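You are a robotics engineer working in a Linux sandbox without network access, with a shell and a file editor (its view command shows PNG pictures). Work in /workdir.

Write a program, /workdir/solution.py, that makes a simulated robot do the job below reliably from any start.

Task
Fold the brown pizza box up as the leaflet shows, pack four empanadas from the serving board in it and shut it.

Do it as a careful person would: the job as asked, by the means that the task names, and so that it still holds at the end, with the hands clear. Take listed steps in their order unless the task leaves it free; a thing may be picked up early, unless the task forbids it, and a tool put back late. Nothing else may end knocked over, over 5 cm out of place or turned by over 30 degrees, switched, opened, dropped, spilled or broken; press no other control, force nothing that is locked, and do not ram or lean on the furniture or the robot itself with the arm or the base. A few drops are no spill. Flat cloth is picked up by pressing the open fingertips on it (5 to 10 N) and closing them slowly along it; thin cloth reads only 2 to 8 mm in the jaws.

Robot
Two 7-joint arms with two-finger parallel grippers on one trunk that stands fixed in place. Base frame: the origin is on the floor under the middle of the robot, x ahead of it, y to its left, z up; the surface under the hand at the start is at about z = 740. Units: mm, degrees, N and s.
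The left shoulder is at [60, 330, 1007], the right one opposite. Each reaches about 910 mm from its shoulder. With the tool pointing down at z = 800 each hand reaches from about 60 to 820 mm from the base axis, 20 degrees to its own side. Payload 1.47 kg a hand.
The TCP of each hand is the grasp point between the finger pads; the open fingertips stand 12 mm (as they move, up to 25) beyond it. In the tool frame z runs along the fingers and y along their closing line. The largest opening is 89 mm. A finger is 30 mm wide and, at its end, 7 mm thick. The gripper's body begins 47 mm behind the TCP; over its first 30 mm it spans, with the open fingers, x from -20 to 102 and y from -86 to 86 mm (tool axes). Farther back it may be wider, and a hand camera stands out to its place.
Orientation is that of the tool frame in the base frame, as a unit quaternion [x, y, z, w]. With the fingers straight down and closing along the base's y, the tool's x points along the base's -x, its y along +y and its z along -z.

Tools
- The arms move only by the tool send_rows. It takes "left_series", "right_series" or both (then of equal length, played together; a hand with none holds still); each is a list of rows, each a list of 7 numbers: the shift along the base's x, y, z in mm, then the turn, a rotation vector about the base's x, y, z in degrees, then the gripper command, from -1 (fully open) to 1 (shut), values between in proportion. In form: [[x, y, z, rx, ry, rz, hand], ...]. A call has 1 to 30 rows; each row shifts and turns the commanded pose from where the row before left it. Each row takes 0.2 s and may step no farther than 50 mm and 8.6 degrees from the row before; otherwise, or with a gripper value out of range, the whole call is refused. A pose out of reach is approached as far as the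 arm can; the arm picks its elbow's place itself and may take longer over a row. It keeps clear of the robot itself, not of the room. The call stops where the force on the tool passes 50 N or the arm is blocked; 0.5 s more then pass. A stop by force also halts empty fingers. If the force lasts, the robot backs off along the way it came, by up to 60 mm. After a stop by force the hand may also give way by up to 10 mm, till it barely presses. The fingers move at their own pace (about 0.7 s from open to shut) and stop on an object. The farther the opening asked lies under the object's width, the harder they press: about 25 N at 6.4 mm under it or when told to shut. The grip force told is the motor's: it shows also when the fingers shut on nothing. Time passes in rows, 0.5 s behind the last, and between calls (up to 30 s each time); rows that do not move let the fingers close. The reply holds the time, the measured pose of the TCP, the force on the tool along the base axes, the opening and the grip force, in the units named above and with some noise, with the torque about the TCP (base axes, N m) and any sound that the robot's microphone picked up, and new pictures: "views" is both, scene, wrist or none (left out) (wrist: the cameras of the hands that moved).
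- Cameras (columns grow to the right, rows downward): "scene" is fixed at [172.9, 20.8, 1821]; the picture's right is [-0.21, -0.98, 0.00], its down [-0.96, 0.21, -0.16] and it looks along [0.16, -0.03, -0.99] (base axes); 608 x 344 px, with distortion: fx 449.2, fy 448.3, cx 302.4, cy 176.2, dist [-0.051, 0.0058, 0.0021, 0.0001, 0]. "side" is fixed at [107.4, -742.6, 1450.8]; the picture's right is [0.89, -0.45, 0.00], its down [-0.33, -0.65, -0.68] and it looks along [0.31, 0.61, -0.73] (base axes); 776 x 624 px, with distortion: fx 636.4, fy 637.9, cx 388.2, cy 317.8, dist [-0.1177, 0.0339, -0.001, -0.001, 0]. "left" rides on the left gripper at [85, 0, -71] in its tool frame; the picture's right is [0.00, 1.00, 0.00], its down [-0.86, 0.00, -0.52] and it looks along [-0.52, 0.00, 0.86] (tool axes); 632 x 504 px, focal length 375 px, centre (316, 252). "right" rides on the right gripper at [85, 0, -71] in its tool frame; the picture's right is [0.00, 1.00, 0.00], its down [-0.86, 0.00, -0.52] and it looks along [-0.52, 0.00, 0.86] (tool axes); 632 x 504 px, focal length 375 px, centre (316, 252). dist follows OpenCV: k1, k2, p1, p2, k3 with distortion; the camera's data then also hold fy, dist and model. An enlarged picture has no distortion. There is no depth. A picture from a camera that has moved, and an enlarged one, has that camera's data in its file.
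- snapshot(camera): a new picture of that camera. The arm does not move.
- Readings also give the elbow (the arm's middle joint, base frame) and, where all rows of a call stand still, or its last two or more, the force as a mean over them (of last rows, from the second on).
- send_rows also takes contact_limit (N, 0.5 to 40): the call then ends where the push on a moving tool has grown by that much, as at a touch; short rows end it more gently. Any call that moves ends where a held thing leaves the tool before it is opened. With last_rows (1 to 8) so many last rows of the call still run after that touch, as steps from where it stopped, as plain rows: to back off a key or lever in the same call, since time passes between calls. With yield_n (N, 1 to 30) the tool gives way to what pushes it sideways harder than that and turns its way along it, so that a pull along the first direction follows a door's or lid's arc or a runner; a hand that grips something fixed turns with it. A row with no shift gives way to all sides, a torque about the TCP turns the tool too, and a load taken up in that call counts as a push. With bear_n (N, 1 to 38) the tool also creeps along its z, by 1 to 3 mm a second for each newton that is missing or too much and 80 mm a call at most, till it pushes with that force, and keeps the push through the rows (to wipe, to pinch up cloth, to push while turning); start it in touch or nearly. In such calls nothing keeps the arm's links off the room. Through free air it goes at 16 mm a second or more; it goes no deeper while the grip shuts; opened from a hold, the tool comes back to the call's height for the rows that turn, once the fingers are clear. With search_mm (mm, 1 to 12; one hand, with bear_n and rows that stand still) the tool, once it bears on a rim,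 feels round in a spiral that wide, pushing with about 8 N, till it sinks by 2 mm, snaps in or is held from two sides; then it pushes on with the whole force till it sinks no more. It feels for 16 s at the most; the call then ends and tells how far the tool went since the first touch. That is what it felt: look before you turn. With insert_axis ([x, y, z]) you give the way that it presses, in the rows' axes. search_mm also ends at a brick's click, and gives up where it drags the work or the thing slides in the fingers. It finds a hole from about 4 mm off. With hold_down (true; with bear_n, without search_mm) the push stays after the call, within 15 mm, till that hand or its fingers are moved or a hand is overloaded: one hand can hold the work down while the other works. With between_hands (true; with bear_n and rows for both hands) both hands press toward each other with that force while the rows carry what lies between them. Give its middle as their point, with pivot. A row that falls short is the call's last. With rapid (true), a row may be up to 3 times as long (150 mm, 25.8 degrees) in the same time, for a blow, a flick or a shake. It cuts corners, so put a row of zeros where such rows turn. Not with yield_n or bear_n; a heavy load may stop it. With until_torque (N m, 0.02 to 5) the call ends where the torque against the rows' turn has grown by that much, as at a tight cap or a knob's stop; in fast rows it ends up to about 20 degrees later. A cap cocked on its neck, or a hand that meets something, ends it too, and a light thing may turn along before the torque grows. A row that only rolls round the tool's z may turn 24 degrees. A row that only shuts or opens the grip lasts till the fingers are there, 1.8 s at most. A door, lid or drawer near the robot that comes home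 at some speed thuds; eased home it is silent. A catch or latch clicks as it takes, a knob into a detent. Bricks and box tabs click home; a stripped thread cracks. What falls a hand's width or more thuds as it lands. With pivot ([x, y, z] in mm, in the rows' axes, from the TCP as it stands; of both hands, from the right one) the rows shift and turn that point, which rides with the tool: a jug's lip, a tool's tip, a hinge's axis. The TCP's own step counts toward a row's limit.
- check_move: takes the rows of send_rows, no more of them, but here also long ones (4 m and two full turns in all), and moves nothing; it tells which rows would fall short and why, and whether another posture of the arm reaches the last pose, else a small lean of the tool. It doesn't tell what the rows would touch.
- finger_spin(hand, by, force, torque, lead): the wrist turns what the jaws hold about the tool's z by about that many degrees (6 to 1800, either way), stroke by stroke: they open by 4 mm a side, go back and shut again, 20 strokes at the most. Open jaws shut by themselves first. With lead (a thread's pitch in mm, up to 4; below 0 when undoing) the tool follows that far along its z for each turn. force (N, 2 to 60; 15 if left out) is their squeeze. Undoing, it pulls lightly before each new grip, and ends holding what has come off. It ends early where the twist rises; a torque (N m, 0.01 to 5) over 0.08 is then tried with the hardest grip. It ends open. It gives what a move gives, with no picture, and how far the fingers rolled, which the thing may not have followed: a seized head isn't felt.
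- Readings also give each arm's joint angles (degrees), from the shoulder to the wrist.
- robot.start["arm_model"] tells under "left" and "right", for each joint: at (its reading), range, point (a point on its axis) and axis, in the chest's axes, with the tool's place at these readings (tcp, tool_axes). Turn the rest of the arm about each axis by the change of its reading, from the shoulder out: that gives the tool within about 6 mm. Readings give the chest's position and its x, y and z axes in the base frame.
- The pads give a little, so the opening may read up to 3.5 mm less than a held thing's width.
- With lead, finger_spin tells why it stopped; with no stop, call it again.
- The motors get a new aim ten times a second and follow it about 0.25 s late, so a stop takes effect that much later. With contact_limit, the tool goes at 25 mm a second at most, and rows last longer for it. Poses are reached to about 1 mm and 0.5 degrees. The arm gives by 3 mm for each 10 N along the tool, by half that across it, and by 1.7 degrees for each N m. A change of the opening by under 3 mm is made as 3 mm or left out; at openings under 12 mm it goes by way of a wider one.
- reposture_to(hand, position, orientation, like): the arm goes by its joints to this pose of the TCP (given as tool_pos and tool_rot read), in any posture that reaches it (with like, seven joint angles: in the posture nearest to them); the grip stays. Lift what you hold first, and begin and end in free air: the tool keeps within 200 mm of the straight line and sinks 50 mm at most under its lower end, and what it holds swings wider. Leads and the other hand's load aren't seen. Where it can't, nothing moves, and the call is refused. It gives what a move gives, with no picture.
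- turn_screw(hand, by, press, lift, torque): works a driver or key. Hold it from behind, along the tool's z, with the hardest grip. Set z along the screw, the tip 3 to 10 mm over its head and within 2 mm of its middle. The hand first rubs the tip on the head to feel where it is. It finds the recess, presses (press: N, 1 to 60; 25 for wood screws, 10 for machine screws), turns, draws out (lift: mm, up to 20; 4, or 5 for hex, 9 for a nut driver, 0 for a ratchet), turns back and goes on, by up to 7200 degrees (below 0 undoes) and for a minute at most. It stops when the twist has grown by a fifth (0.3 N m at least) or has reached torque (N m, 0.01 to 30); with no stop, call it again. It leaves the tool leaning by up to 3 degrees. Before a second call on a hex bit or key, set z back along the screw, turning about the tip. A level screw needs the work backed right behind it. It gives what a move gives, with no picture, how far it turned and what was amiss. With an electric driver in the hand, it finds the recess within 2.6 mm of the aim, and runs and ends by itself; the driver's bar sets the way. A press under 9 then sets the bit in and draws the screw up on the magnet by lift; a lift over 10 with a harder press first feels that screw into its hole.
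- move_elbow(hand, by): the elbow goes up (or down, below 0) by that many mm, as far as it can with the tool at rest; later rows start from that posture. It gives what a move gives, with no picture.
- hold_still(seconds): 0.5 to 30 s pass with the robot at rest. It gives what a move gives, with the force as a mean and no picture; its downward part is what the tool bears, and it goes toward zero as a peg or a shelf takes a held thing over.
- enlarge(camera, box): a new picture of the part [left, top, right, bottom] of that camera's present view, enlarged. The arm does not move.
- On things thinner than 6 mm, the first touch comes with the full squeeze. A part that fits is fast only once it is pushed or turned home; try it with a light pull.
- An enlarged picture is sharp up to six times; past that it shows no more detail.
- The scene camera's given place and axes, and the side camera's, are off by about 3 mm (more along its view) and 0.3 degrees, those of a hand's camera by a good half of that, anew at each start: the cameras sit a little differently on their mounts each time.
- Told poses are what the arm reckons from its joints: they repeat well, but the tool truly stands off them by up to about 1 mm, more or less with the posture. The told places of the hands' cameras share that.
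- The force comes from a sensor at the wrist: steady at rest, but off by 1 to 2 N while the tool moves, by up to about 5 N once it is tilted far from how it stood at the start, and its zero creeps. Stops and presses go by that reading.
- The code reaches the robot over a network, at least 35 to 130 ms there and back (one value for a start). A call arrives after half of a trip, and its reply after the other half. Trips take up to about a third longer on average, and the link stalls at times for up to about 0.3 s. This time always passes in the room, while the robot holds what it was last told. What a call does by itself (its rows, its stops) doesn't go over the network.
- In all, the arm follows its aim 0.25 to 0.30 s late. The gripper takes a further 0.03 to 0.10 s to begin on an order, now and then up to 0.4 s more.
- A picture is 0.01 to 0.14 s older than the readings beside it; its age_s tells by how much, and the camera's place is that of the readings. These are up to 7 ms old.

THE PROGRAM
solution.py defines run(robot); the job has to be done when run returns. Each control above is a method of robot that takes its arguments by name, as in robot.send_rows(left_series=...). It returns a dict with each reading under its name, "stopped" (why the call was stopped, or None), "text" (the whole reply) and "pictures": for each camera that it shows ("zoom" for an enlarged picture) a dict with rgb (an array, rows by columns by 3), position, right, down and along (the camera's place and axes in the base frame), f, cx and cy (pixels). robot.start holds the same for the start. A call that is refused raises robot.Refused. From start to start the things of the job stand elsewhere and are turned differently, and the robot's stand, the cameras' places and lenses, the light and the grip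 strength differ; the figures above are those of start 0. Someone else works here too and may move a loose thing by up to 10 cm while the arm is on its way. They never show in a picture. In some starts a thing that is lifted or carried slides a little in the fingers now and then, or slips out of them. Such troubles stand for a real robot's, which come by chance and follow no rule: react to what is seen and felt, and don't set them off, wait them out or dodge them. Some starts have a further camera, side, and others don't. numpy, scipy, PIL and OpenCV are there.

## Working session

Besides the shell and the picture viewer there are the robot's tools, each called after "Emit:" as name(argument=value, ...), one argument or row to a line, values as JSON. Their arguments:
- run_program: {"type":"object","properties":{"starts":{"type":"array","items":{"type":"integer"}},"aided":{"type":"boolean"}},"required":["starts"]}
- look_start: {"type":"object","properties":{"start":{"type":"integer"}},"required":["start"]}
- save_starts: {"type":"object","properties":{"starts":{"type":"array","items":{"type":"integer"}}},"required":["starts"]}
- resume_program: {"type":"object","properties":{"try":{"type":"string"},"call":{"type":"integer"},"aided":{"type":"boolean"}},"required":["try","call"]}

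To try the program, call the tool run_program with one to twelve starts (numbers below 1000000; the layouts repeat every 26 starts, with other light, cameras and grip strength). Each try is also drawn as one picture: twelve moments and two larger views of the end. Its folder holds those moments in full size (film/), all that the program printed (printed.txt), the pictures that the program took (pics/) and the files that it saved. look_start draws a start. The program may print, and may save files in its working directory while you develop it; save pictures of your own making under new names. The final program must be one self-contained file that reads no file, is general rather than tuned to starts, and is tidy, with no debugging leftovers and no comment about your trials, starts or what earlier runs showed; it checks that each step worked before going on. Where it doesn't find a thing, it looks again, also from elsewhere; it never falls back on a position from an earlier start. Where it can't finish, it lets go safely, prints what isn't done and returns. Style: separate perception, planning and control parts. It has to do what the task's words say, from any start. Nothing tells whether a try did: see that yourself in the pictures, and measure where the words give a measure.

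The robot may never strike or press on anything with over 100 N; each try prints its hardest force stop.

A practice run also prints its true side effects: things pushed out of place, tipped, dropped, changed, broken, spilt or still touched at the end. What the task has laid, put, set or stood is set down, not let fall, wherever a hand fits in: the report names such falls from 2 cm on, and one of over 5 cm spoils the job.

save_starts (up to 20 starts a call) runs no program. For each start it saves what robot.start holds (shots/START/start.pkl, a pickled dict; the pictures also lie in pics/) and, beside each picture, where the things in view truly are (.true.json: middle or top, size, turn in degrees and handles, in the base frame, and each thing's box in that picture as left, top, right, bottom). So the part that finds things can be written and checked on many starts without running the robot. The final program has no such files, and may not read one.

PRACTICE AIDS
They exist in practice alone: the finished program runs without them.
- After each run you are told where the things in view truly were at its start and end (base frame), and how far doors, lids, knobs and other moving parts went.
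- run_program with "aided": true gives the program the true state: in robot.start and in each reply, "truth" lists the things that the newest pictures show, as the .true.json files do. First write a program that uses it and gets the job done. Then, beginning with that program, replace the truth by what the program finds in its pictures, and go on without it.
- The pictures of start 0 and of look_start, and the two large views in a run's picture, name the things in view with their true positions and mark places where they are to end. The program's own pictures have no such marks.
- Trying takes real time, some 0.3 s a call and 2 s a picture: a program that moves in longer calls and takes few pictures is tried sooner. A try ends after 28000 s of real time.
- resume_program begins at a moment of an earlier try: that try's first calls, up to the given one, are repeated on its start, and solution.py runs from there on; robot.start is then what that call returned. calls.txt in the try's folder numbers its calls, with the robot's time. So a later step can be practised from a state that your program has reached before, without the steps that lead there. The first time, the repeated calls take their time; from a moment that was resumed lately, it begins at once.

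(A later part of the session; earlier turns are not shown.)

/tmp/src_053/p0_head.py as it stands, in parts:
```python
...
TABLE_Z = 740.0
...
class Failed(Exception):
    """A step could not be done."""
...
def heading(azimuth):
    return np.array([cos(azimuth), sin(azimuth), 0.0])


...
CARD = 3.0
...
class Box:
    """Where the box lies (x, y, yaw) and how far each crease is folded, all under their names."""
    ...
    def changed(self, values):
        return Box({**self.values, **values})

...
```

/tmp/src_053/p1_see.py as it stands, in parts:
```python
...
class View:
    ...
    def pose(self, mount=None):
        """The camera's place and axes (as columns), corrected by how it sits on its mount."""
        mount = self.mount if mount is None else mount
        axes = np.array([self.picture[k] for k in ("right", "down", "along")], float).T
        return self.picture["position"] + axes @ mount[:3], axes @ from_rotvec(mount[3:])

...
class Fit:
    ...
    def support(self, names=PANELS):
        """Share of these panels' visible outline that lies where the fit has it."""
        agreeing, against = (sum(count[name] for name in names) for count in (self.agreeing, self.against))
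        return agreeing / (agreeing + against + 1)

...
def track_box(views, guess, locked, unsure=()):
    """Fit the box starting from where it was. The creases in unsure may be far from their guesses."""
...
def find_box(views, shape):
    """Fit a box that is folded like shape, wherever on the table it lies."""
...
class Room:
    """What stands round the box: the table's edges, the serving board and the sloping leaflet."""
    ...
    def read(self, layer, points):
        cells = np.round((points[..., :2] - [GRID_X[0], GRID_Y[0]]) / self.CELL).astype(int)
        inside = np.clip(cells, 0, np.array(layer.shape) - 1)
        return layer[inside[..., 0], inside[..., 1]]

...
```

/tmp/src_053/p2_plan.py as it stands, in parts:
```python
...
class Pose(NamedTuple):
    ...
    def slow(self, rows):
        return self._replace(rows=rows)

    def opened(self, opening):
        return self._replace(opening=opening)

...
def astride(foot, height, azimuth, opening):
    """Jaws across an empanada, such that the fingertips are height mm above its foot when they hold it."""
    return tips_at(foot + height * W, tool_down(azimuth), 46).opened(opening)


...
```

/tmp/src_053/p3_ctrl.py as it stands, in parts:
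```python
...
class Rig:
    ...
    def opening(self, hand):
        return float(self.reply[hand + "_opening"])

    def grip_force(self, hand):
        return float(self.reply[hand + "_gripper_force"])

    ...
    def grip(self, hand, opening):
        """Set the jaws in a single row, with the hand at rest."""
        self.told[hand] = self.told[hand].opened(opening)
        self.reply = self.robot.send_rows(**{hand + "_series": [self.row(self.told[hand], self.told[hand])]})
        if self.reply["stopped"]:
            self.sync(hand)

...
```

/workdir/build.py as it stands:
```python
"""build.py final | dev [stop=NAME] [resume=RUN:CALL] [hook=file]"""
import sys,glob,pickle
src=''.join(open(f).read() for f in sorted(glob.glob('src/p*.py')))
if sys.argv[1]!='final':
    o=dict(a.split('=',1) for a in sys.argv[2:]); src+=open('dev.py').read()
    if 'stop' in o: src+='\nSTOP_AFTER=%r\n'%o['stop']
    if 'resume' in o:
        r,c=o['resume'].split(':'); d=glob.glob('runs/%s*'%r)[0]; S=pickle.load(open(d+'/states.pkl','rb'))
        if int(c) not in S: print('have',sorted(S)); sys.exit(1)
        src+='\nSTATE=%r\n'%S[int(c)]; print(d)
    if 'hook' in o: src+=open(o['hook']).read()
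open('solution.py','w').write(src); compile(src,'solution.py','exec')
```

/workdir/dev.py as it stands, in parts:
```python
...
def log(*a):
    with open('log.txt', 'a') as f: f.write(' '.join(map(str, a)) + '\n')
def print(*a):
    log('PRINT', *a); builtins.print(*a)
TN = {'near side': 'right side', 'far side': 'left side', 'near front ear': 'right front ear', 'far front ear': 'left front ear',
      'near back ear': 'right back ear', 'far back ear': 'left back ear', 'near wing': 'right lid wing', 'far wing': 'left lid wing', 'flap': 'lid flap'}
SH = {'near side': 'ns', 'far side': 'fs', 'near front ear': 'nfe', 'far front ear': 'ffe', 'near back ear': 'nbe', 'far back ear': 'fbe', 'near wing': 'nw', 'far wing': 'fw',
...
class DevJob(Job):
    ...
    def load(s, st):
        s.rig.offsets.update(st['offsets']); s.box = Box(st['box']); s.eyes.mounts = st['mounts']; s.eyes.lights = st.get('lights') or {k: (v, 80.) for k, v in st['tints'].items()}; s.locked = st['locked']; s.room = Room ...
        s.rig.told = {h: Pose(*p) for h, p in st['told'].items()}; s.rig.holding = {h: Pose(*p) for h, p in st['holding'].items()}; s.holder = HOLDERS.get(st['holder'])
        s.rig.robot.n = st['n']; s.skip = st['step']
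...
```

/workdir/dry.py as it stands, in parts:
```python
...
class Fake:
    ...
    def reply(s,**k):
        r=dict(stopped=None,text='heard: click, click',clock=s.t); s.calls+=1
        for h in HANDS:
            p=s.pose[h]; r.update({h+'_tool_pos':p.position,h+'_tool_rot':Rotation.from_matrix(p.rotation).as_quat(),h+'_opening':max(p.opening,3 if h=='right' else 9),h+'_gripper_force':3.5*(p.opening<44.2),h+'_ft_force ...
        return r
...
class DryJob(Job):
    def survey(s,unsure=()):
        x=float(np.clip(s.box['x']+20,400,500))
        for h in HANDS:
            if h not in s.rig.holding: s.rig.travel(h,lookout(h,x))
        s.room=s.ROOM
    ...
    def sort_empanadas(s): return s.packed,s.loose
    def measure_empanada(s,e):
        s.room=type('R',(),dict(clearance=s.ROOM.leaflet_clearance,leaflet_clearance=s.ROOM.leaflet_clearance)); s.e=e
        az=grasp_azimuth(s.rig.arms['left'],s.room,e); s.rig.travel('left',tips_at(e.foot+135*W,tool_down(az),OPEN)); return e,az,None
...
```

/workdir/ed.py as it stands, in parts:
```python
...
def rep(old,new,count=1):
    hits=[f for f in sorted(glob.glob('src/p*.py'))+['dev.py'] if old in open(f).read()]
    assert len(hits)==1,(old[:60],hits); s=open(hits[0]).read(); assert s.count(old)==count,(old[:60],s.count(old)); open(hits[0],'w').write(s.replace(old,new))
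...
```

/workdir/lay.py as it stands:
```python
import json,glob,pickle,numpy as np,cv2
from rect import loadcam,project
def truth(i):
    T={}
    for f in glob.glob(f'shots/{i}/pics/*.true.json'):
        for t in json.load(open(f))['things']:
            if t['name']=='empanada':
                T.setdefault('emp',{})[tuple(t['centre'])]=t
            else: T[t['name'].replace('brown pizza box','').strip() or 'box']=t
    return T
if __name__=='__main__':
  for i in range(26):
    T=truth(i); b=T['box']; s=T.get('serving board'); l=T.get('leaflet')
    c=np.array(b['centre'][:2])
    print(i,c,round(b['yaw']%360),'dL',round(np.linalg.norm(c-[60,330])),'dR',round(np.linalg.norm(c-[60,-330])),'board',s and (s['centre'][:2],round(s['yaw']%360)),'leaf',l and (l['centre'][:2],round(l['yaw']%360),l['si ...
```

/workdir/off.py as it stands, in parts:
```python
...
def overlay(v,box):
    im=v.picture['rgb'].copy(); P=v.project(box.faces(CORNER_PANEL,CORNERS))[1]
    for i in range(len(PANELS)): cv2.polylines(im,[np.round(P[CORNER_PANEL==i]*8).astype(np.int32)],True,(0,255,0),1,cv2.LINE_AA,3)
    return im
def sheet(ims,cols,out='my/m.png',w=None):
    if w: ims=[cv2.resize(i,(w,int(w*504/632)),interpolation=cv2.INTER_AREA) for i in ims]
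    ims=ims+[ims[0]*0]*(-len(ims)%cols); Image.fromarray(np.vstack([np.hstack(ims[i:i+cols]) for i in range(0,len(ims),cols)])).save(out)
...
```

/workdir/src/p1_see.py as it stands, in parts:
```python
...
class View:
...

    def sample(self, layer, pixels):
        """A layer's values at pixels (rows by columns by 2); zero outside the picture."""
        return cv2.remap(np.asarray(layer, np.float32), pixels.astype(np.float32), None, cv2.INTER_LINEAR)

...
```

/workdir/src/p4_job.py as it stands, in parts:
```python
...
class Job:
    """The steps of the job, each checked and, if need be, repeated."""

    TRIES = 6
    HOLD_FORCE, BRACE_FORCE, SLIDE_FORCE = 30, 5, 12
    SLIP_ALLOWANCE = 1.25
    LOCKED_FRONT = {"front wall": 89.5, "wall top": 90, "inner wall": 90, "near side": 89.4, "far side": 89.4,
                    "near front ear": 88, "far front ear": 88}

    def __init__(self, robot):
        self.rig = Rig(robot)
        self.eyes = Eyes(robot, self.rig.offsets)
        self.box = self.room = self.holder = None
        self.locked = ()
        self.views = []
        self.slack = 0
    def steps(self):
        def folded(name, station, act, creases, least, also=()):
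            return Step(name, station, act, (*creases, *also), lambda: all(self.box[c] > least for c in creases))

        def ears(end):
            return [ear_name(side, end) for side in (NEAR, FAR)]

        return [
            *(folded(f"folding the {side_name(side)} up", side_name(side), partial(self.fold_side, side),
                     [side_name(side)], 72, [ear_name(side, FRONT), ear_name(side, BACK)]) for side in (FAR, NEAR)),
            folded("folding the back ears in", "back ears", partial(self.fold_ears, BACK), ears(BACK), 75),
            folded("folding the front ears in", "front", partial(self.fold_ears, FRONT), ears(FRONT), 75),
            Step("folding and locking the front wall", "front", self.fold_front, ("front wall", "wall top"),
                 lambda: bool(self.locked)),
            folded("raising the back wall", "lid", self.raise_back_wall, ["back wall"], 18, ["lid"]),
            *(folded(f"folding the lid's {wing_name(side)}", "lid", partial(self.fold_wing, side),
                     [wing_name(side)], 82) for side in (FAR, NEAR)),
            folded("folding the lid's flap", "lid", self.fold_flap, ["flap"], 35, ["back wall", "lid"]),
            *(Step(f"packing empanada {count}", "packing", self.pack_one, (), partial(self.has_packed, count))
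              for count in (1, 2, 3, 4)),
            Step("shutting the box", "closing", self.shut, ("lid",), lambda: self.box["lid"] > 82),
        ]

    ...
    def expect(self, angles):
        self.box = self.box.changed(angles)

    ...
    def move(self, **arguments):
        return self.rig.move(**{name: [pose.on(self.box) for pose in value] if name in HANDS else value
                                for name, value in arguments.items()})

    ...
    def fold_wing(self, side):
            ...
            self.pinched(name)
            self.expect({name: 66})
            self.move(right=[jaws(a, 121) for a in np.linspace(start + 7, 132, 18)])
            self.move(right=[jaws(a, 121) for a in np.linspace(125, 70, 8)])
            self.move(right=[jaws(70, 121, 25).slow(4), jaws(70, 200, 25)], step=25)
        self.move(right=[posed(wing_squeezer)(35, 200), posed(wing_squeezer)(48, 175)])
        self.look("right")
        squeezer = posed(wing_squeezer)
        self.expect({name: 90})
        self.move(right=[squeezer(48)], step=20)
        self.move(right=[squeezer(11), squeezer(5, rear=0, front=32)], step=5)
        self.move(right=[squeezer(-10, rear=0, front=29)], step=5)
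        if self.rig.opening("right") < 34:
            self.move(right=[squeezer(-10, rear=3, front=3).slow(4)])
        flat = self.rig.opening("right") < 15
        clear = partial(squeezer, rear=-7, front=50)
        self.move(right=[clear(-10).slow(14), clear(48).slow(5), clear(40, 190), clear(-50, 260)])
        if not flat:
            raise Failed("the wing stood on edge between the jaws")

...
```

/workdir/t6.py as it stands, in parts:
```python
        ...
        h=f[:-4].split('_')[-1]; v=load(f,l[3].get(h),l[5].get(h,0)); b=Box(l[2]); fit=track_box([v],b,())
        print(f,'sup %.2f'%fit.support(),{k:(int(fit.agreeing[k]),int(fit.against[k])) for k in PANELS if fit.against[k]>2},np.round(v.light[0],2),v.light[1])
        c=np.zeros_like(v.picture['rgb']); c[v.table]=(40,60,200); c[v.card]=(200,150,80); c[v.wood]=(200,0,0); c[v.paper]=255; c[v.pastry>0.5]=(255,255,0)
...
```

View /workdir/my/m.png

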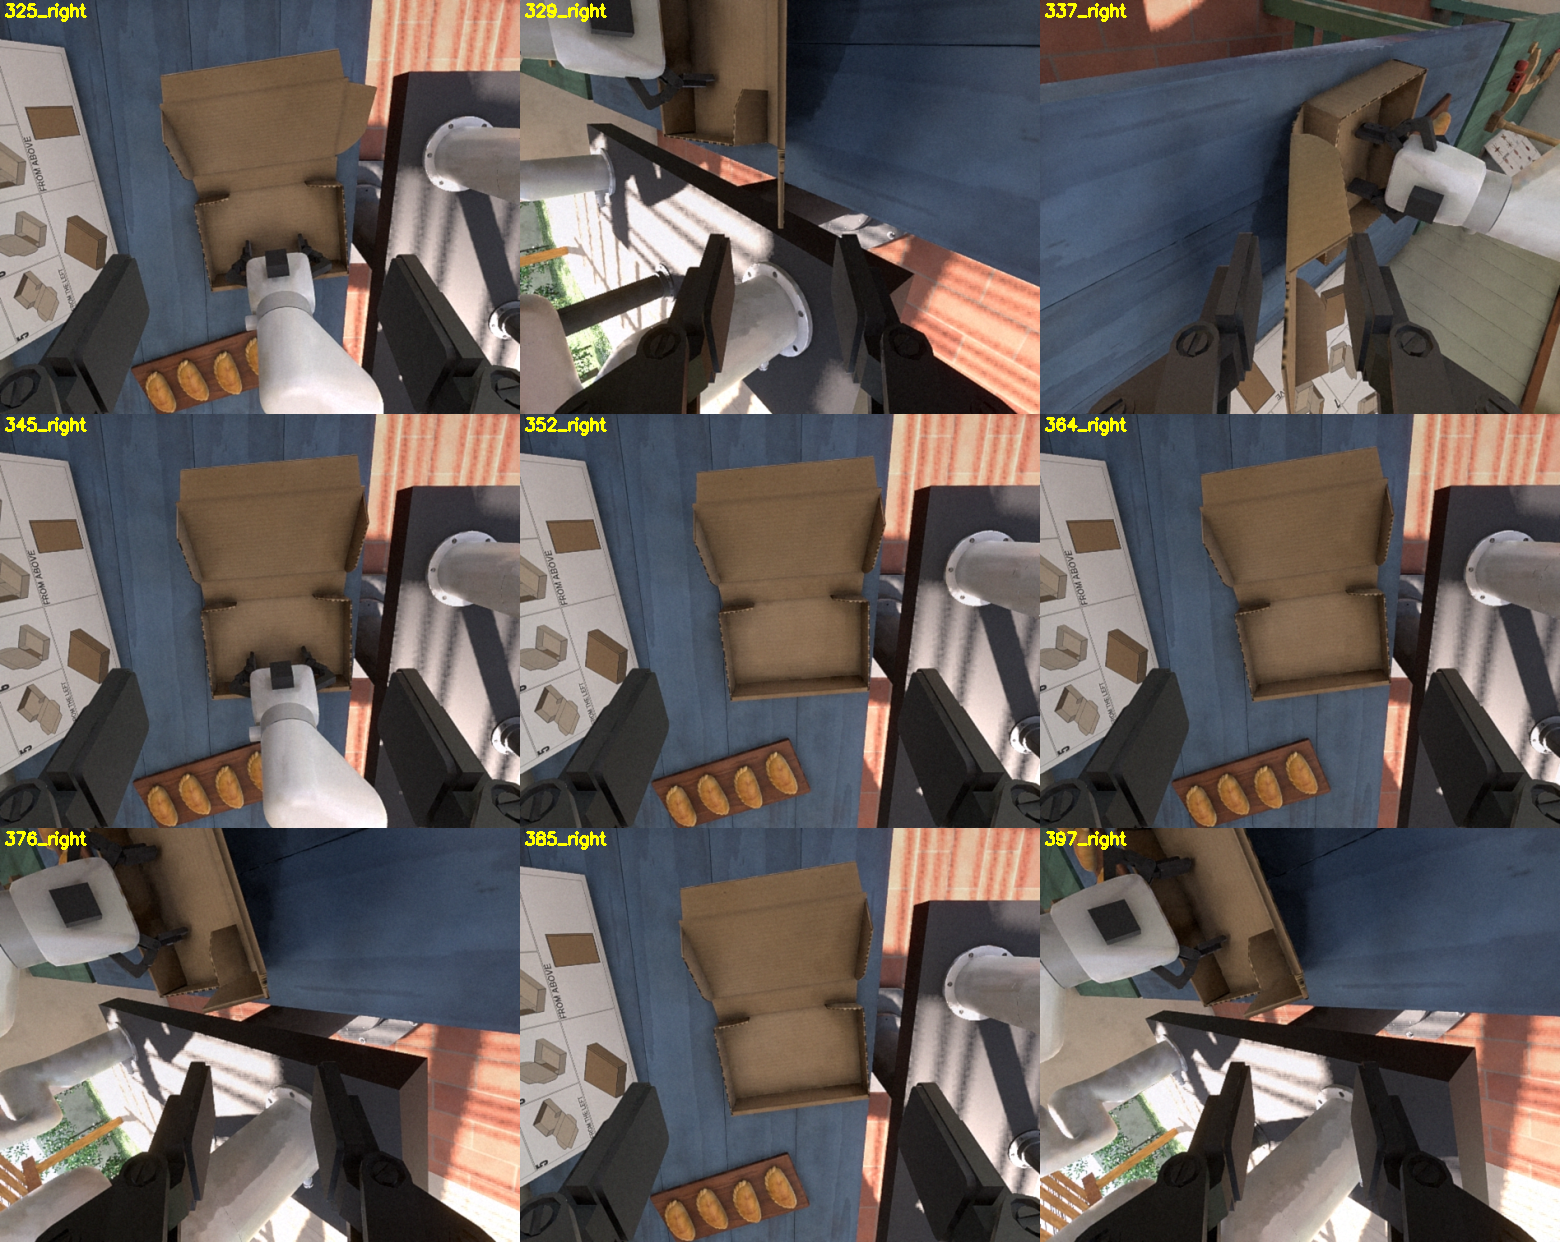

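```bash
cd /workdir; sed -n 290,403p src/p1_see.py; cat off.py
```

```text
        offset = np.percentile(points @ back, 0.5) - 3
        ends = np.percentile(points[points @ back < offset + 120] @ across, [0, 100])
        return back, offset, across, ends

    def read(self, layer, points):
        cells = np.round((points[..., :2] - [GRID_X[0], GRID_Y[0]]) / self.CELL).astype(int)
        inside = np.clip(cells, 0, np.array(layer.shape) - 1)
        return layer[inside[..., 0], inside[..., 1]]

    def leaflet_clearance(self, points):
        if self.foot is None:
            return np.full(points.shape[:-1], 1000.0)
        back, offset, across, ends = self.foot
        height = points[..., 2] - TABLE_Z
        slope = (offset - points[..., :2] @ back) * sin(self.LEAFLET_SLOPE) + height * cos(self.LEAFLET_SLOPE)
        beside = np.abs(points[..., :2] @ across - ends.mean()) - np.ptp(ends) / 2 - 15
        return np.maximum.reduce([slope, beside, height - self.LEAFLET_HEIGHT])

    def clearance(self, points):
        """How far base-frame points are from the board, what lies on it, and the leaflet."""
        low = np.maximum(self.read(self.gap, points), points[..., 2] - TABLE_Z - self.BOARD_HEIGHT)
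        return np.minimum(low, self.leaflet_clearance(points))


BOARD_Z, FLOOR_Z = TABLE_Z + 12, TABLE_Z + CARD
EMPANADA = np.array([(0, -24), (35, -22), (48, -19), (53, -10), (48, 3), (38, 13), (22, 20),
                     (0, 24), (-22, 20), (-38, 13), (-48, 3), (-53, -10), (-48, -19), (-35, -22)], float)


class Empanada(NamedTuple):
    """Its middle on the surface that bears it, the direction of its length, and how well it matched."""
    foot: np.ndarray
    yaw: float
    score: float

    def beside(self, side):
        """Points of the surface on which a finger comes down beside it, to its left (1) or right (-1)."""
        along, across = np.mgrid[-15:16:5, 28:41:4]
        return self.foot + np.stack([along, side * across, 0 * along], -1) @ turned(W, self.yaw).T


def empanada_template(yaw, cell):
    """Weights that average an empanada's area and subtract the average of a band round it."""
    half = int(64 / cell)
    fine = np.zeros((4 * (2 * half + 1),) * 2, np.uint8)
    outline = (EMPANADA @ turned(W, yaw)[:2, :2].T / cell + half + 0.5) * 4 - 0.5
    cv2.fillConvexPoly(fine, np.round(outline[:, ::-1] * 16).astype(np.int32), 1, shift=4)
    band = (cv2.distanceTransform(1 - fine, cv2.DIST_L2, 5) < 4 * 8 / cell) & (fine == 0)
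    inner, outer = (cv2.resize(m.astype(np.float32), None, fx=0.25, fy=0.25, interpolation=cv2.INTER_AREA)
                    for m in (fine, band))
    return inner / inner.sum() - outer / outer.sum()


def find_empanadas(view, z, cell=3.0, xs=GRID_X, ys=GRID_Y):
    """The empanadas in a picture, best first, taking them to lie on a surface at height z."""
    grid = table_grid(cell, z + 9, xs, ys)
    pastry = view.sample(view.pastry, view.project(grid))
    yaws = np.arange(0, 360, 6)
    scores = np.array([cv2.filter2D(pastry, -1, empanada_template(yaw, cell), borderType=cv2.BORDER_CONSTANT)
                       for yaw in yaws])
    best = scores.max(0)
    found = []
    while best.max() > 0.42:
        i, j = np.unravel_index(np.argmax(best), best.shape)
        k = np.argmax(scores[:, i, j])
        before, peak, after = scores[[k - 1, k, (k + 1) % len(yaws)], i, j]
        yaw = yaws[k] + 3 * (after - before) / max(2 * peak - before - after, 1e-6)
        found.append(Empanada(grid[i, j] - 9 * W, float(yaw), float(peak)))
        local = (grid - grid[i, j]) @ turned(W, yaw)
        best[np.hypot(local[..., 0] / 85, local[..., 1] / 34) < 1] = 0
    return found


def find_again(view, box, empanada):
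    """The empanada that a close view shows nearest to an earlier sighting, or None."""
    x, y, _ = empanada.foot
    pixels = view.project(np.concatenate([empanada.beside(side) for side in (1, -1)]))
    table, wood = (view.sample(layer, pixels).mean() for layer in (view.table, view.wood))
    z = FLOOR_Z if box.holds(empanada.foot) else TABLE_Z if table > wood + 0.2 else BOARD_Z
    found = find_empanadas(view, z, 1.0, (x - 110, x + 110), (y - 110, y + 110))
    return min(found, key=lambda e: apart(e.foot, empanada.foot), default=None)


def walled_in(box, empanada, sides=(1, -1)):
    """Whether a wall of the box leaves no room for a finger beside an empanada."""
    return any(box.wall_distance(empanada.beside(side)).min() < 10 for side in sides)


def open_side(view, box, empanada):
    """The direction across an empanada in which the board's top, other empanadas and walls are least in the way."""
    def crowding(side):
        pixels = view.project(empanada.beside(side))
        wood, pastry = (view.sample(layer, pixels).mean() for layer in (view.wood, view.pastry))
        return wood + 2 * pastry + 4 * walled_in(box, empanada, [side])

    return heading(empanada.yaw + 90 * min((1, -1), key=crowding))


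class Eyes:
    """Takes pictures, and keeps what has been learnt about each camera."""

    def __init__(self, robot, offsets):
        self.robot, self.offsets = robot, offsets
        self.mounts, self.lights = {}, {}

    def look(self, camera, overview=False):
        """A new view. The light is judged from overviews alone, since close views may show no table."""
        picture = self.robot.snapshot(camera=camera)["pictures"][camera]
        picture = {**picture, "position": picture["position"] - self.offsets.get(camera, np.zeros(3))}
        view = View(camera, picture, self.mounts.get(camera), None if overview else self.lights.get(camera))
        self.lights[camera] = view.light
        return view


import sys,pickle,glob,json,re
exec(''.join(open(f).read() for f in sorted(glob.glob('src/p*.py'))))
from PIL import Image
def pics(run):
    d=glob.glob('runs/%s*'%run)[0] if '_' not in run else 'runs/'+run
    return d,[f for f in sorted(glob.glob(d+'/pics/*.png')) if not f.split('/')[-1].startswith('000')]
def load(f,mount=None,off=0):
    j=json.load(open(f[:-4]+'.json')); p={k:(np.array(v) if isinstance(v,list) else v) for k,v in j.items()}; p['rgb']=np.array(Image.open(f).convert('RGB'))
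    p['position']=p['position']-off
    return View(f[:-4].split('_')[-1],p,mount)
def overlay(v,box):
    im=v.picture['rgb'].copy(); P=v.project(box.faces(CORNER_PANEL,CORNERS))[1]
    for i in range(len(PANELS)): cv2.polylines(im,[np.round(P[CORNER_PANEL==i]*8).astype(np.int32)],True,(0,255,0),1,cv2.LINE_AA,3)
    return im
def sheet(ims,cols,out='my/m.png',w=None):
    if w: ims=[cv2.resize(i,(w,int(w*504/632)),interpolation=cv2.INTER_AREA) for i in ims]
    ims=ims+[ims[0]*0]*(-len(ims)%cols); Image.fromarray(np.vstack([np.hstack(ims[i:i+cols]) for i in range(0,len(ims),cols)])).save(out)
def looks(run):
    """(call, tag, values, mounts, [picture files])"""
    d,F=pics(run); calls=[l.split() for l in open(d+'/calls.txt')]; snaps=[int(c[0]) for c in calls if c[-1]=='snapshot']; at=dict(zip(snaps[len(snaps)-len(F):],F))
    return [(n,tag,val,m,[at[k] for k in ((n-1,n) if tag=='survey' else (n,)) if k in at],*o) for n,tag,val,m,*o in pickle.load(open(d+'/fits.pkl','rb'))]
```

```bash
cd /workdir; cat > /tmp/e.py <<'EOF'
from ed import *
rep('''    def sample(self, layer, pixels):
''','''    def ignore_floor(self, room):
        """Count only what is seen against the table's top as evidence, since the floor may be card-coloured."""
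        position, axes = self.pose()
        rows, columns = 4 * np.indices(self.evidence.shape) + 2
        p = self.picture
        rays = np.stack([columns - p["cx"], rows - p["cy"], np.full(rows.shape, p["f"])], -1) @ axes.T
        length = (TABLE_Z - position[2]) / np.minimum(rays[..., 2:], -1.0)
        self.evidence *= room.read(room.inset, position + length * rays) > 0

    def sample(self, layer, pixels):
''')
rep('''    """Takes pictures, and keeps what has been learnt about each camera."""
''','''    """Takes pictures, and keeps what has been learnt about each camera and the room."""
''')
rep('''        self.mounts, self.lights = {}, {}
''','''        self.mounts, self.lights = {}, {}
        self.room = None
''')
rep('''        self.lights[camera] = view.light
''','''        self.lights[camera] = view.light
        if self.room:
            view.ignore_floor(self.room)
''')
EOF
PYTHONPATH=. python3 /tmp/e.py; grep -n "self.room" src/p4_job.py dev.py dry.py
cat > t16.py <<'EOF'
from off import *
P='runs/053_start37/pics/'
L=dict({"front wall": 89.5, "wall top": 90, "inner wall": 90, "near side": 89.4, "far side": 89.4,"near front ear": 88, "far front ear": 88})
shape=Box({**L,'x':390,'y':-190,'yaw':188,'near back ear':85,'far back ear':85,'back wall':25,'lid':16,'far wing':90,'near wing':90})
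vs=[load(P+'351_left.png'),load(P+'352_right.png')]
b=find_box(vs,shape).box; print(b.values)
room=Room(vs,b); ims=[]
for mask in (0,1):
    for fs in (['345_right'],['351_left','352_right']):
        vs=[load(P+f+'.png') for f in fs]
        if mask: [v.ignore_floor(room) for v in vs]
        for g in (90,66):
            f=track_box(vs,b.changed({'near wing':g}),tuple(L),['near wing']); print(mask,fs,g,'nw %.0f'%f.box['near wing'],'sup %.2f'%f.support(),f.agreeing['near wing'],f.against['near wing'])
    e=cv2.resize(vs[-1].evidence,(632,504),interpolation=cv2.INTER_NEAREST); ims+=[overlay(vs[-1],f.box),np.dstack([(127+120*e).astype(np.uint8)]*3)]
sheet(ims,4,w=400)
EOF
python3 t16.py
```

```text
src/p4_job.py:22:        self.box = self.room = self.holder = None
src/p4_job.py:58:        fresh, self.slack = self.room is not None, 0
src/p4_job.py:112:                    self.room = Room(self.views, self.box)
src/p4_job.py:198:            goal = Placer(self.rig.arms, self.room).choose(self.box, station, movers, self.slack)
src/p4_job.py:536:            azimuth = grasp_azimuth(self.rig.arms["left"], self.room, empanada)
{'base': 0.0, 'front wall': 89.5, 'wall top': 90, 'inner wall': 90, 'back wall': 25, 'lid': 16, 'flap': 0.0, 'near side': 89.4, 'near front ear': 88, 'near back ear': 85, 'near wing': 90, 'far side': 89.4, 'far front ear': 88, 'far back ear': 85, 'far wing': 90, 'x': np.float64(376.3692428881693), 'y': np.float64(-196.46971463542545), 'yaw': np.float64(184.67299342613492)}
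0 ['345_right'] 90 nw 15 sup 0.99 1 1
0 ['345_right'] 66 nw 14 sup 0.99 1 1
0 ['351_left', '352_right'] 90 nw 14 sup 0.99 1 1
0 ['351_left', '352_right'] 66 nw 29 sup 0.99 2 2
1 ['345_right'] 90 nw 87 sup 1.00 12 0
1 ['345_right'] 66 nw 87 sup 1.00 12 0
1 ['351_left', '352_right'] 90 nw 87 sup 1.00 14 0
1 ['351_left', '352_right'] 66 nw 87 sup 1.00 14 0
```

View /workdir/my/m.png

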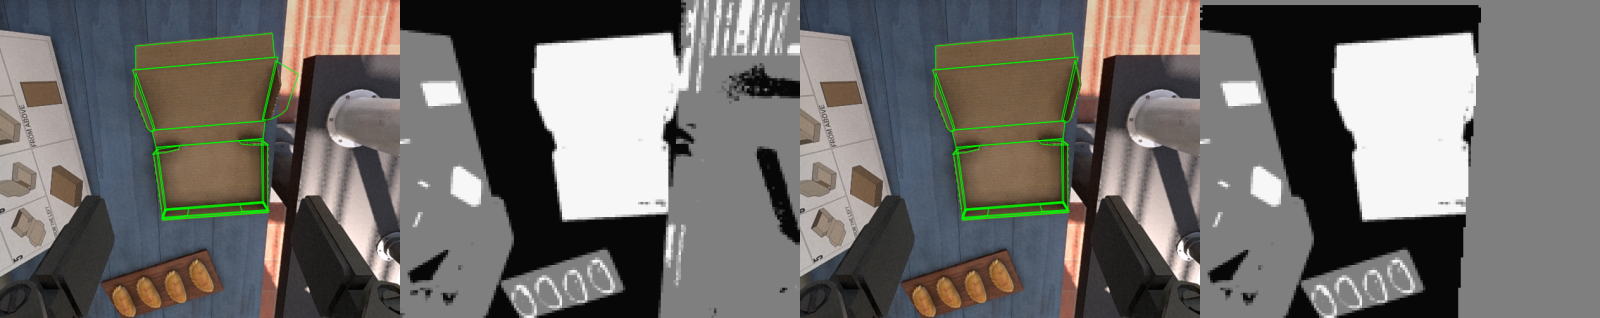

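```bash
cd /workdir; python3 - <<'EOF'
import re
s=open('src/p4_job.py').read()
s=s.replace("self.box = self.room = self.holder = None","self.box = self.holder = None").replace("self.room","self.eyes.room")
s=s.replace('''        self.expect({name: 90})
        self.move(right=[squeezer(48)], step=20)''','''        self.move(right=[squeezer(48)], step=20)''')
s=s.replace('''        flat = self.rig.opening("right") < 15
''','''        flat = 1.5 * CARD < self.rig.opening("right") < 5 * CARD
        self.expect({name: 90 if flat else 66})
''').replace('raise Failed("the wing stood on edge between the jaws")','raise Failed("the wing didn\'t lie flat on the lid")')
open('src/p4_job.py','w').write(s)
s=open('dev.py').read(); s=s.replace("s.room","s.eyes.room"); open('dev.py','w').write(s)
EOF
grep -n "room" dry.py h_*.py | head; cat h_grip3.py; for r in runs/052_start*; do [ -f $r/printed.txt ] && grep -c . $r/printed.txt; done | tr '\n' ' '; grep -h "^G\|GRIP" runs/052_start*/log.txt | head -50
```

```text
dry.py:33:            s.note('room',s.job.room.clearance(hand_points(s.pose[h])).min() if s.job.room else 999)
dry.py:62:def room_of(i,start,box):
dry.py:73:        s.room=s.ROOM
dry.py:86:        s.st=st; Job.place(s,st); b=s.box; m=Placer(s.rig.arms,s.room).margin(np.array([[b['x'],b['y'],b['yaw']]]),STATIONS[st])[0]
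dry.py:92:        s.room=type('R',(),dict(clearance=s.ROOM.leaflet_clearance,leaflet_clearance=s.ROOM.leaflet_clearance)); s.e=e
dry.py:93:        az=grasp_azimuth(s.rig.arms['left'],s.room,e); s.rig.travel('left',tips_at(e.foot+135*W,tool_down(az),OPEN)); return e,az,None
dry.py:98:    j.box=Box(true_pose(T)); j.ROOM=room_of(i,start,j.box); j.packed={}; j.loose=[Empanada(np.array([*e['centre'][:2],752.]),e['yaw'],1) for e in T['emp'].values()]
dry.py:100:    lim={'joint':8,'room':5,'reach':-8,'arms':125,'armsJ':125,'hands':22,'handsJ':30,'jumpbox':25,'q5sing':12}

def grip_test(job, asks, seed):
    rig = job.rig; job.survey(); rng = np.random.default_rng(seed)
    loose = sorted(job.sort_empanadas()[1], key=lambda e: e.foot[0])
    def read(): return '%.1f/%.1f' % (rig.opening('left'), rig.grip_force('left'))
    for e, ask in zip(loose, asks):
        out = []; fresh = False; low = 0; first = ask
        try:
            for rep in range(17):
                if not fresh:
                    e, az, _ = job.measure_empanada(e); fresh = True
                    rig.move(left=[astride(e.foot, 34, az, 62)]); rig.move(left=[astride(e.foot, 4, az, 62)], step=4, contact_limit=2.5)
                    foot, a = e.foot, az
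                else:
                    a = az + rng.uniform(-1.5, 1.5); foot = e.foot + heading(az + 90) * rng.uniform(-1.2, 1.2) + heading(az) * rng.uniform(-2, 2) + W * rng.uniform(-0.7, 0.7)
                    rig.move(left=[astride(foot, 4, a, 62)])
                empty = rig.load('left')
                rig.grip('left', ask); t = read() + ('L' if rig.reply['stopped'] else ''); g = rig.grip_force('left')
                rig.told['left'] = rig.told['left'].opened(ask)
                n = rig.robot.n
                rig.move(left=[astride(foot, 14, a, ask).slow(2), astride(foot, 36, a, ask), astride(foot + 25 * heading(az), 36, a + 8, ask), astride(foot - 25 * heading(az), 36, a - 8, ask), astride(foot, 20, a, ask).slow(2)], step=25)
                t += '^' + ('L' if rig.robot.n > n + 1 else '')
                w = rig.load('left') - empty; t += read() + 'w%.1f' % w
                rig.move(left=[astride(e.foot, 4, az, ask).slow(4)], contact_limit=4)
                rig.grip('left', 62); out.append(t)
                if w < 0.45 and rig.grip_force('left') < 1.2:
                    fresh = False; rig.move(left=[astride(e.foot, 130, az, 62)], step=30)
                    low += 1
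                    if low % 2 == 0 or ask < 45: ask -= 0.8; out.append('ASK%.1f' % ask)
                    if ask < 42.5: break
        except Failed as f: out.append(str(f))
        log('G', first, ' '.join(out))
        rig.move(left=[astride(e.foot, 130, az, 62)], step=30)
def HOOK(job):
    x, y = job.rig.robot.truth['box']['centre'][:2] if 'box' in job.rig.robot.truth else (0, 0)
    for k, (a, b) in enumerate(PLACES):
        if abs(x - a) < 1.5 and abs(y - b) < 1.5: return grip_test(job, (44.3, 45.3, 44.3, 44.8 if k % 2 else 43.9), k)
    job.run()
PLACES = [(403, -128), (370, -91), (474, -145), (390, -146), (422, -211), (439, -190)]
16 2 1 1 3 1 0 0 0 0 0 0 G 44.3 45.4/2.2^45.4/2.2w1.0 45.4/2.2^45.4/1.9w0.6 44.6/2.5^44.6/2.1w1.1 44.6/0.5L^44.6/0.8w1.1 44.3/1.6^44.3/1.7w0.6 44.6/0.8^44.6/0.4w0.8 44.6/0.1^44.6/1.2w1.1 44.3/1.2^44.3/1.5w0.6 44.6/0.4^44.6/1.0w0.6 44.6/0.6^44.6/0.2w-0.6 ASK43.5 44.3/1.2^43.2/0.4w-2.4 ASK42.7 43.2/2.4^43.2/2.5w0.7 43.2/0.3L^43.2/1.9w0.7 40.3/20.0^L42.8/0.8w0.8 43.2/0.7^43.2/0.6w0.3 ASK41.9
G 45.3 46.1/0.4^46.1/0.6w0.6 45.7/1.7^45.7/1.0w0.9 46.1/0.4^46.1/1.0w0.7 46.1/0.3^46.1/0.2w0.7 45.7/1.2^45.7/1.4w0.6 46.1/0.6^46.1/0.6w0.3 46.1/0.7^46.1/0.3w0.8 45.7/1.4^45.7/0.9w1.2 46.1/0.9^46.1/0.3w0.9 46.1/0.2^45.7/0.1w0.0 ASK44.5 45.7/1.7^45.7/1.2w0.7 45.4/1.6^45.4/1.9w0.7 46.1/0.0L^46.1/0.0w-0.1 ASK43.7 43.9/1.3^43.9/1.5w1.0 44.3/0.7^43.9/1.1w1.0 44.3/0.4^43.9/0.0w0.0 ASK42.9 43.9/1.5^43.9/1.7w1.1
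G 44.3 45.4/1.7^45.4/1.5w0.9 45.4/1.8^45.4/2.2w0.6 45.4/2.4^44.6/3.2w1.0 45.4/2.4^45.4/3.3w0.3 ASK43.5 44.6/3.0^44.6/3.1w0.9 44.6/2.9^44.6/2.8w0.7 45.4/3.1^44.6/2.3w0.8 44.6/2.6^44.6/2.6w1.0 44.6/2.7^44.6/3.3w0.8 44.6/3.2^44.6/2.8w0.3 ASK42.7 44.3/4.7^44.3/4.0w0.5 44.6/3.9^44.6/2.8w1.1 44.3/4.5^44.3/4.0w0.8 44.3/3.6^44.3/3.6w0.6 44.3/4.6^44.3/4.5w0.7 44.3/3.0^44.3/3.4w0.6 44.3/5.0^44.3/4.3w0.6
G 43.9 45.4/2.9^45.4/1.9w0.6 45.4/2.4^45.4/2.9w0.4 ASK43.1 44.6/3.7^44.3/3.8w0.8 44.6/2.9^44.6/2.8w1.1 44.6/3.6^44.6/3.7w0.7 44.3/4.6^L42.8/0.0w-0.2 ASK42.3
G 44.3 45.1/1.9^45.1/1.6w0.9 44.8/2.1^44.8/1.9w0.7 44.5/3.9^44.5/3.3w0.8 44.8/1.7^44.8/1.6w0.6 44.8/2.2^44.8/2.5w0.6 44.5/3.8^44.5/4.2w0.8 45.1/2.2^45.1/2.0w0.9 44.8/2.0^44.8/1.9w0.8 44.5/3.9^44.5/4.2w0.8 45.1/2.4^44.8/2.2w0.7 44.8/2.0^44.8/1.9w0.6 44.0/8.0^L44.5/0.2w0.4 ASK43.5 44.5/2.4^44.5/1.7w1.0 44.0/2.5^44.0/2.3w0.8 41.9/21.9^L43.2/0.1w-0.4 ASK42.7 43.2/1.1^43.2/1.5w0.4 ASK41.9
G 45.3 45.6/0.8^45.6/1.0w0.2 45.6/1.0^45.6/0.8w0.9 46.1/0.2^45.6/0.1w-0.2 ASK44.5 45.1/2.0^45.1/1.4w0.2 ASK43.7 44.8/2.8^44.5/2.6w1.0 44.8/3.0^44.8/3.1w1.9 44.8/3.0^44.8/2.8w0.7 44.8/2.6^44.8/2.8w0.7 44.8/2.7^44.8/3.5w0.8 44.8/2.1^44.8/2.7w1.1 44.8/2.8^44.8/3.3w0.7 44.8/3.0^44.8/2.4w0.8 44.8/3.2^44.8/2.5w0.7 44.8/2.4^44.8/2.4w1.1 44.8/2.1^44.8/2.4w0.6 44.8/2.9^44.8/3.1w0.7 44.8/2.6^44.8/2.6w0.9
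G 44.3 44.8/2.7^44.8/2.1w0.6 44.0/13.2^L44.5/0.0w-0.1 ASK43.5 42.4/15.9^L42.9/0.1w0.3 ASK42.7 42.9/1.4^42.9/1.2w0.6 43.2/1.0^43.2/1.0w0.7 43.2/0.4^43.2/0.9w0.9 43.2/1.1^43.2/1.2w0.9 43.2/1.0^43.2/0.3w0.6 42.9/1.6^42.9/1.3w0.8 43.2/0.7^43.2/0.8w0.7 43.2/0.5^43.2/0.1w0.2 ASK41.9
G 44.8 44.8/0.0^L44.8/0.5w0.6 44.8/0.3^44.8/0.2w0.2 ASK44.0 44.5/1.3^44.5/1.4w1.3 44.5/0.9^44.5/0.6w0.5 44.8/0.8^44.8/1.1w0.9 44.5/1.1^44.5/1.2w1.0 44.5/1.0^44.5/0.9w0.7 44.5/1.3^44.5/1.5w0.4 ASK43.2 44.0/1.3^44.0/1.1w0.6 44.0/2.6^44.0/2.1w0.9 42.4/13.1^L43.5/1.5w0.5 43.5/0.2^43.5/1.3w0.8 43.5/1.6^43.2/1.7w0.9 43.5/1.2^43.5/0.6w0.7 44.0/0.4^43.5/0.1w-0.1 ASK42.4
G 44.3 45.1/2.5^L44.1/0.1w0.2 ASK43.5 44.4/4.6^44.4/4.8w0.7 44.8/2.5^44.8/3.3w0.5 44.8/2.4^44.8/3.1w0.7 49.3/0.1^44.8/3.8w0.8 44.8/3.2^44.8/3.3w0.5 44.4/3.9^44.4/3.9w0.9 44.8/3.7^44.8/3.2w0.9 44.8/3.2^44.8/2.9w0.7 44.4/4.2^44.4/4.6w0.6 44.8/3.8^44.8/3.8w1.0 44.8/3.1^44.8/2.7w0.6 44.4/4.9^44.4/4.5w1.1 44.4/3.5^44.4/3.1w0.7 44.8/2.8^44.8/3.7w1.0 44.4/4.7^44.4/4.2w1.1 44.8/3.4^44.4/3.4w0.9
G 45.3 45.5/1.3^45.1/0.1w0.2 45.8/0.2^45.5/0.0w-0.2 ASK44.5 45.1/2.9^45.1/2.7w0.7 45.8/0.1L^45.8/0.0w0.0 ASK43.7 41.6/19.9^L43.0/0.0w0.1 ASK42.9 43.8/1.9^43.8/2.0w1.0 40.9/20.0^L44.4/0.1w0.3 ASK42.1
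G 44.3 44.8/4.3^44.4/4.4w0.6 44.8/4.5^44.8/3.9w0.6 44.1/0.2L^44.1/0.0w-0.1 ASK43.5 44.1/1.1^43.8/0.0w0.0 ASK42.7 40.2/20.4^L42.3/0.2w0.0 ASK41.9
G 43.9 45.1/2.7^L43.8/0.1w0.0 ASK43.1 44.4/4.9^44.4/4.5w0.6 44.8/4.0^44.8/3.9w0.6 43.8/2.2L^42.7/0.2w0.2 ASK42.3
G 44.3 45.2/2.1^45.2/2.2w0.9 45.2/1.9^45.2/2.3w0.8 45.2/2.5^45.2/2.1w0.7 45.2/2.3^45.2/2.6w0.6 45.2/2.4^45.2/2.2w0.8 45.2/2.6^45.2/2.2w0.8 45.2/2.0^45.2/2.6w0.9 45.2/2.2^45.2/2.4w0.7 45.2/2.4^45.2/2.0w0.9 44.8/2.5^44.8/2.2w0.8 44.8/2.7^44.8/2.2w0.5 45.2/2.4^44.8/1.7w0.9 45.2/2.7^45.2/2.6w0.7 44.8/2.4^44.8/2.4w1.1 44.4/7.4^L44.0/0.3w-0.3 ASK43.5 44.8/3.1^44.8/2.6w1.0 44.8/2.3^44.8/2.0w0.9
G 45.3 46.0/0.4^45.6/0.0w-0.1 45.6/0.7^45.6/0.4w0.7 46.0/0.3^45.6/0.1w0.0 ASK44.5 45.2/1.5^45.2/2.1w0.9 44.4/0.1L^44.4/0.1w0.2 ASK43.7 44.4/1.8^44.4/1.5w0.8 43.6/0.1L^43.6/0.8w0.8 44.0/0.4^43.6/0.1w-0.1 ASK42.9 43.6/1.4^43.6/1.4w0.7 40.4/16.2^L42.8/0.0w-0.2 ASK42.1
G 44.3 45.2/2.1^45.2/2.1w0.8 45.2/1.9^45.2/2.2w0.6 45.2/2.6^45.2/1.9w0.8 45.2/2.0^45.2/2.4w0.7 45.2/2.6^44.8/2.1w0.7 45.2/2.4^45.2/2.2w0.7 44.8/2.4^44.8/3.0w0.6 44.8/2.1^44.8/2.2w0.6 45.2/2.6^44.8/2.3w0.7 45.2/2.7^44.8/2.6w1.0 44.8/2.5^45.2/2.3w0.5 44.8/2.6^44.8/1.4w0.6 45.2/3.1^45.2/2.0w0.7 44.8/2.5^44.8/2.0w0.8 45.2/2.5^44.8/2.2w0.8 45.2/2.6^45.2/2.3w0.8 45.2/2.2^44.8/2.0w1.0
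G 44.8 42.4/16.8^L45.2/0.1w0.0 ASK44.0 44.4/0.8^44.4/1.1w0.8 44.4/0.0^44.0/0.1w0.0 ASK43.2 43.6/1.3^43.6/1.8w0.9 42.8/10.6^L43.2/0.1w0.1 ASK42.4
G 44.3 45.2/1.8^45.2/1.8w0.9 45.2/2.7^45.2/1.8w0.5 45.2/2.6^45.2/2.8w0.6 44.9/2.5^45.2/2.8w0.6 44.6/4.0^44.6/4.0w1.2 45.2/2.2^45.2/2.5w0.6 45.2/2.0^45.2/1.8w1.0 44.9/2.7^44.9/2.1w0.7 44.9/2.3^44.9/2.2w0.8 44.6/0.5L^44.9/0.6w0.6 44.9/0.6^44.9/0.1w0.1 ASK43.5 43.6/0.2L^43.6/0.0w0.1 ASK42.7 43.2/1.2^43.2/1.0w1.0 42.9/1.1^42.9/1.6w0.5 43.2/0.8^43.2/0.4w0.2 ASK41.9
G 45.3 45.5/1.4^45.5/1.5w0.5 45.9/0.9^45.5/1.4w1.0 45.9/0.6^45.5/0.0w0.1 45.9/0.5^45.5/0.0w0.3 ASK44.5 45.2/2.0^45.2/1.8w0.1 ASK43.7 44.9/2.8^44.9/3.3w0.8 44.9/3.1^44.9/2.1w1.1 44.9/2.5^L44.6/1.3w-8.1 ASK42.9 44.6/4.5^44.6/4.0w1.8 43.2/0.9L^43.2/0.8w0.9 43.2/1.2^43.2/0.0w-0.3 ASK42.1
G 44.3 43.9/17.4^L43.6/0.1w0.0 ASK43.5 43.9/0.1^43.6/0.1w0.0 ASK42.7 43.2/0.9^43.2/0.7w0.5 43.2/0.6^42.9/0.1w-0.3 ASK41.9
G 43.9 44.9/2.8^44.9/3.1w1.3 44.9/3.1^44.9/2.6w0.7 44.9/2.8^44.9/2.8w0.9 44.9/2.8^44.9/3.2w1.0 45.2/3.7^45.2/2.2w0.7 44.9/2.2^44.9/2.3w0.5 44.9/2.9^44.9/2.9w0.8 45.2/3.1^45.2/2.8w0.8 44.9/2.5^44.9/2.9w0.9 45.2/3.1^45.2/3.0w0.9 44.9/2.4^44.9/2.4w0.8 45.2/2.7^44.9/3.1w0.6 44.9/2.9^L43.9/0.6w-3.0 ASK43.1 44.6/4.2^44.6/4.1w0.7 43.6/9.6^L43.2/0.1w0.1 ASK42.3
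G 44.3 42.4/21.5^L44.4/0.0w0.1 ASK43.5 44.0/1.5^44.0/1.4w0.7 44.0/0.9^44.0/0.5w0.8 43.6/1.8^43.6/1.3w0.9 44.0/1.4^44.0/0.9w0.8 46.0/0.1L^42.8/0.0w-0.1 ASK42.7 42.8/0.3^42.8/0.1w0.0 ASK41.9
G 45.3 46.0/0.3^46.0/0.0w-0.1 45.6/1.2^45.6/0.9w0.8 45.6/0.7^45.6/0.6w0.8 46.0/0.9^45.6/0.1w-0.3 ASK44.5 45.2/2.3^45.2/1.7w0.8 44.4/0.0L^44.4/0.1w-0.3 ASK43.7 44.0/0.5^44.0/0.0w0.3 ASK42.9 43.6/0.3^43.6/0.5w0.9 43.2/1.5^43.2/1.1w0.7 43.6/0.7^43.6/0.6w0.5 43.6/0.6^43.6/0.9w0.9 43.2/1.1^43.2/1.6w0.7 43.6/1.0^43.6/0.7w1.0 43.6/0.2^43.6/0.6w0.6 43.2/1.1^43.2/1.3w0.9 43.6/1.1^43.6/1.0w0.6 43.2/2.1^43.2/1.0w0.9
G 44.3 44.8/1.9^44.8/2.4w0.8 44.4/3.2^44.4/3.6w0.6 45.2/1.8^45.2/1.6w0.7 44.8/2.0^44.8/2.1w0.6 44.4/3.4^44.4/3.1w0.4 ASK43.5 44.4/2.1^44.4/2.1w0.5 44.4/2.9^44.4/2.9w0.6 44.4/2.7^L43.2/0.1w-0.1 ASK42.7 44.0/3.9^44.0/4.0w1.1 44.0/6.0^44.0/5.0w0.7 44.0/4.0^L42.4/0.1w0.3 ASK41.9
G 44.8 45.2/1.4^45.2/1.6w0.6 42.4/19.4^L44.4/0.2w-0.1 ASK44.0 44.0/1.1^44.0/0.7w0.8 44.4/0.6^44.0/0.0w0.1 ASK43.2 42.8/0.0L^42.8/0.0w0.1 ASK42.4
```

```bash
cd /workdir; sed -i 's/s\.job\.room/s.job.eyes.room/g; s/s\.room/s.eyes.room/g' dry.py; cat > h_grip4.py <<'EOF'

VARIANTS = {'base': (0, 0, 62), 'off': (3, 0, 62), 'skew': (0, 8, 62), 'both': (3, 8, 62), 'near': (0, 0, 50), 'skew15': (0, 15, 62)}
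def HOOK(job):
    rig = job.rig; job.survey(); seed = int(abs(job.box['x'] * 7 + job.box['y'] * 3)); rng = np.random.default_rng(seed)
    loose = sorted(job.sort_empanadas()[1], key=lambda e: e.foot[0])
    def read(): return '%.1f/%.1f' % (rig.opening('left'), rig.grip_force('left'))
    names = list(VARIANTS)
    for k, e in enumerate(loose):
        name = names[(int(job.box['x'] / 3) + k * (1 + seed % 2 * 4)) % 6] if 0 else names[rng.integers(6)]
        off, skew, wide = VARIANTS[name]; out = []; dent = 0
        try:
            e, az, _ = job.measure_empanada(e)
            rig.move(left=[astride(e.foot, 34, az, 62)]); rig.move(left=[astride(e.foot, 4, az, 62)], step=4, contact_limit=2.5)
            misses = 0
            for rep in range(16):
                ask = (43.8 if rep < 10 else 44.6) if not dent else dent - 2.3
                a = az + skew * (1 - rep % 2) + rng.uniform(-1, 1)
                foot = e.foot + heading(az + 90) * (off * (1 - rep % 2) + rng.uniform(-0.5, 0.5)) + heading(az) * rng.uniform(-1, 1)
                rig.move(left=[astride(foot, 4, a, 62).slow(2)] + [astride(foot, 4, a, wide).slow(3)] * (wide < 62))
                rig.grip('left', ask); t = '%.1f:' % ask + read() + ('L' if rig.reply['stopped'] else ''); g = rig.grip_force('left')
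                rig.told['left'] = rig.told['left'].opened(ask)
                rig.move(left=[astride(foot, 9, a, ask).slow(2), astride(foot, 4, a, ask).slow(2)])
                h = rig.grip_force('left'); t += '^' + read()
                rig.grip('left', 62); out.append(t)
                if g > 7.5 or h > 7.5 or h < 0.7:
                    misses += 1; out[-1] += '!'
                    if g > 7.5 or h > 7.5 or misses > 1: dent = ask; misses = 0
                    if dent and dent < 41: break
        except Failed as f: out.append(str(f))
        log('G', name, ' '.join(out))
        rig.move(left=[astride(e.foot, 130, az, 62)], step=30)
EOF
python3 build.py dev hook=h_grip4.py
```

```text
(no output)
```

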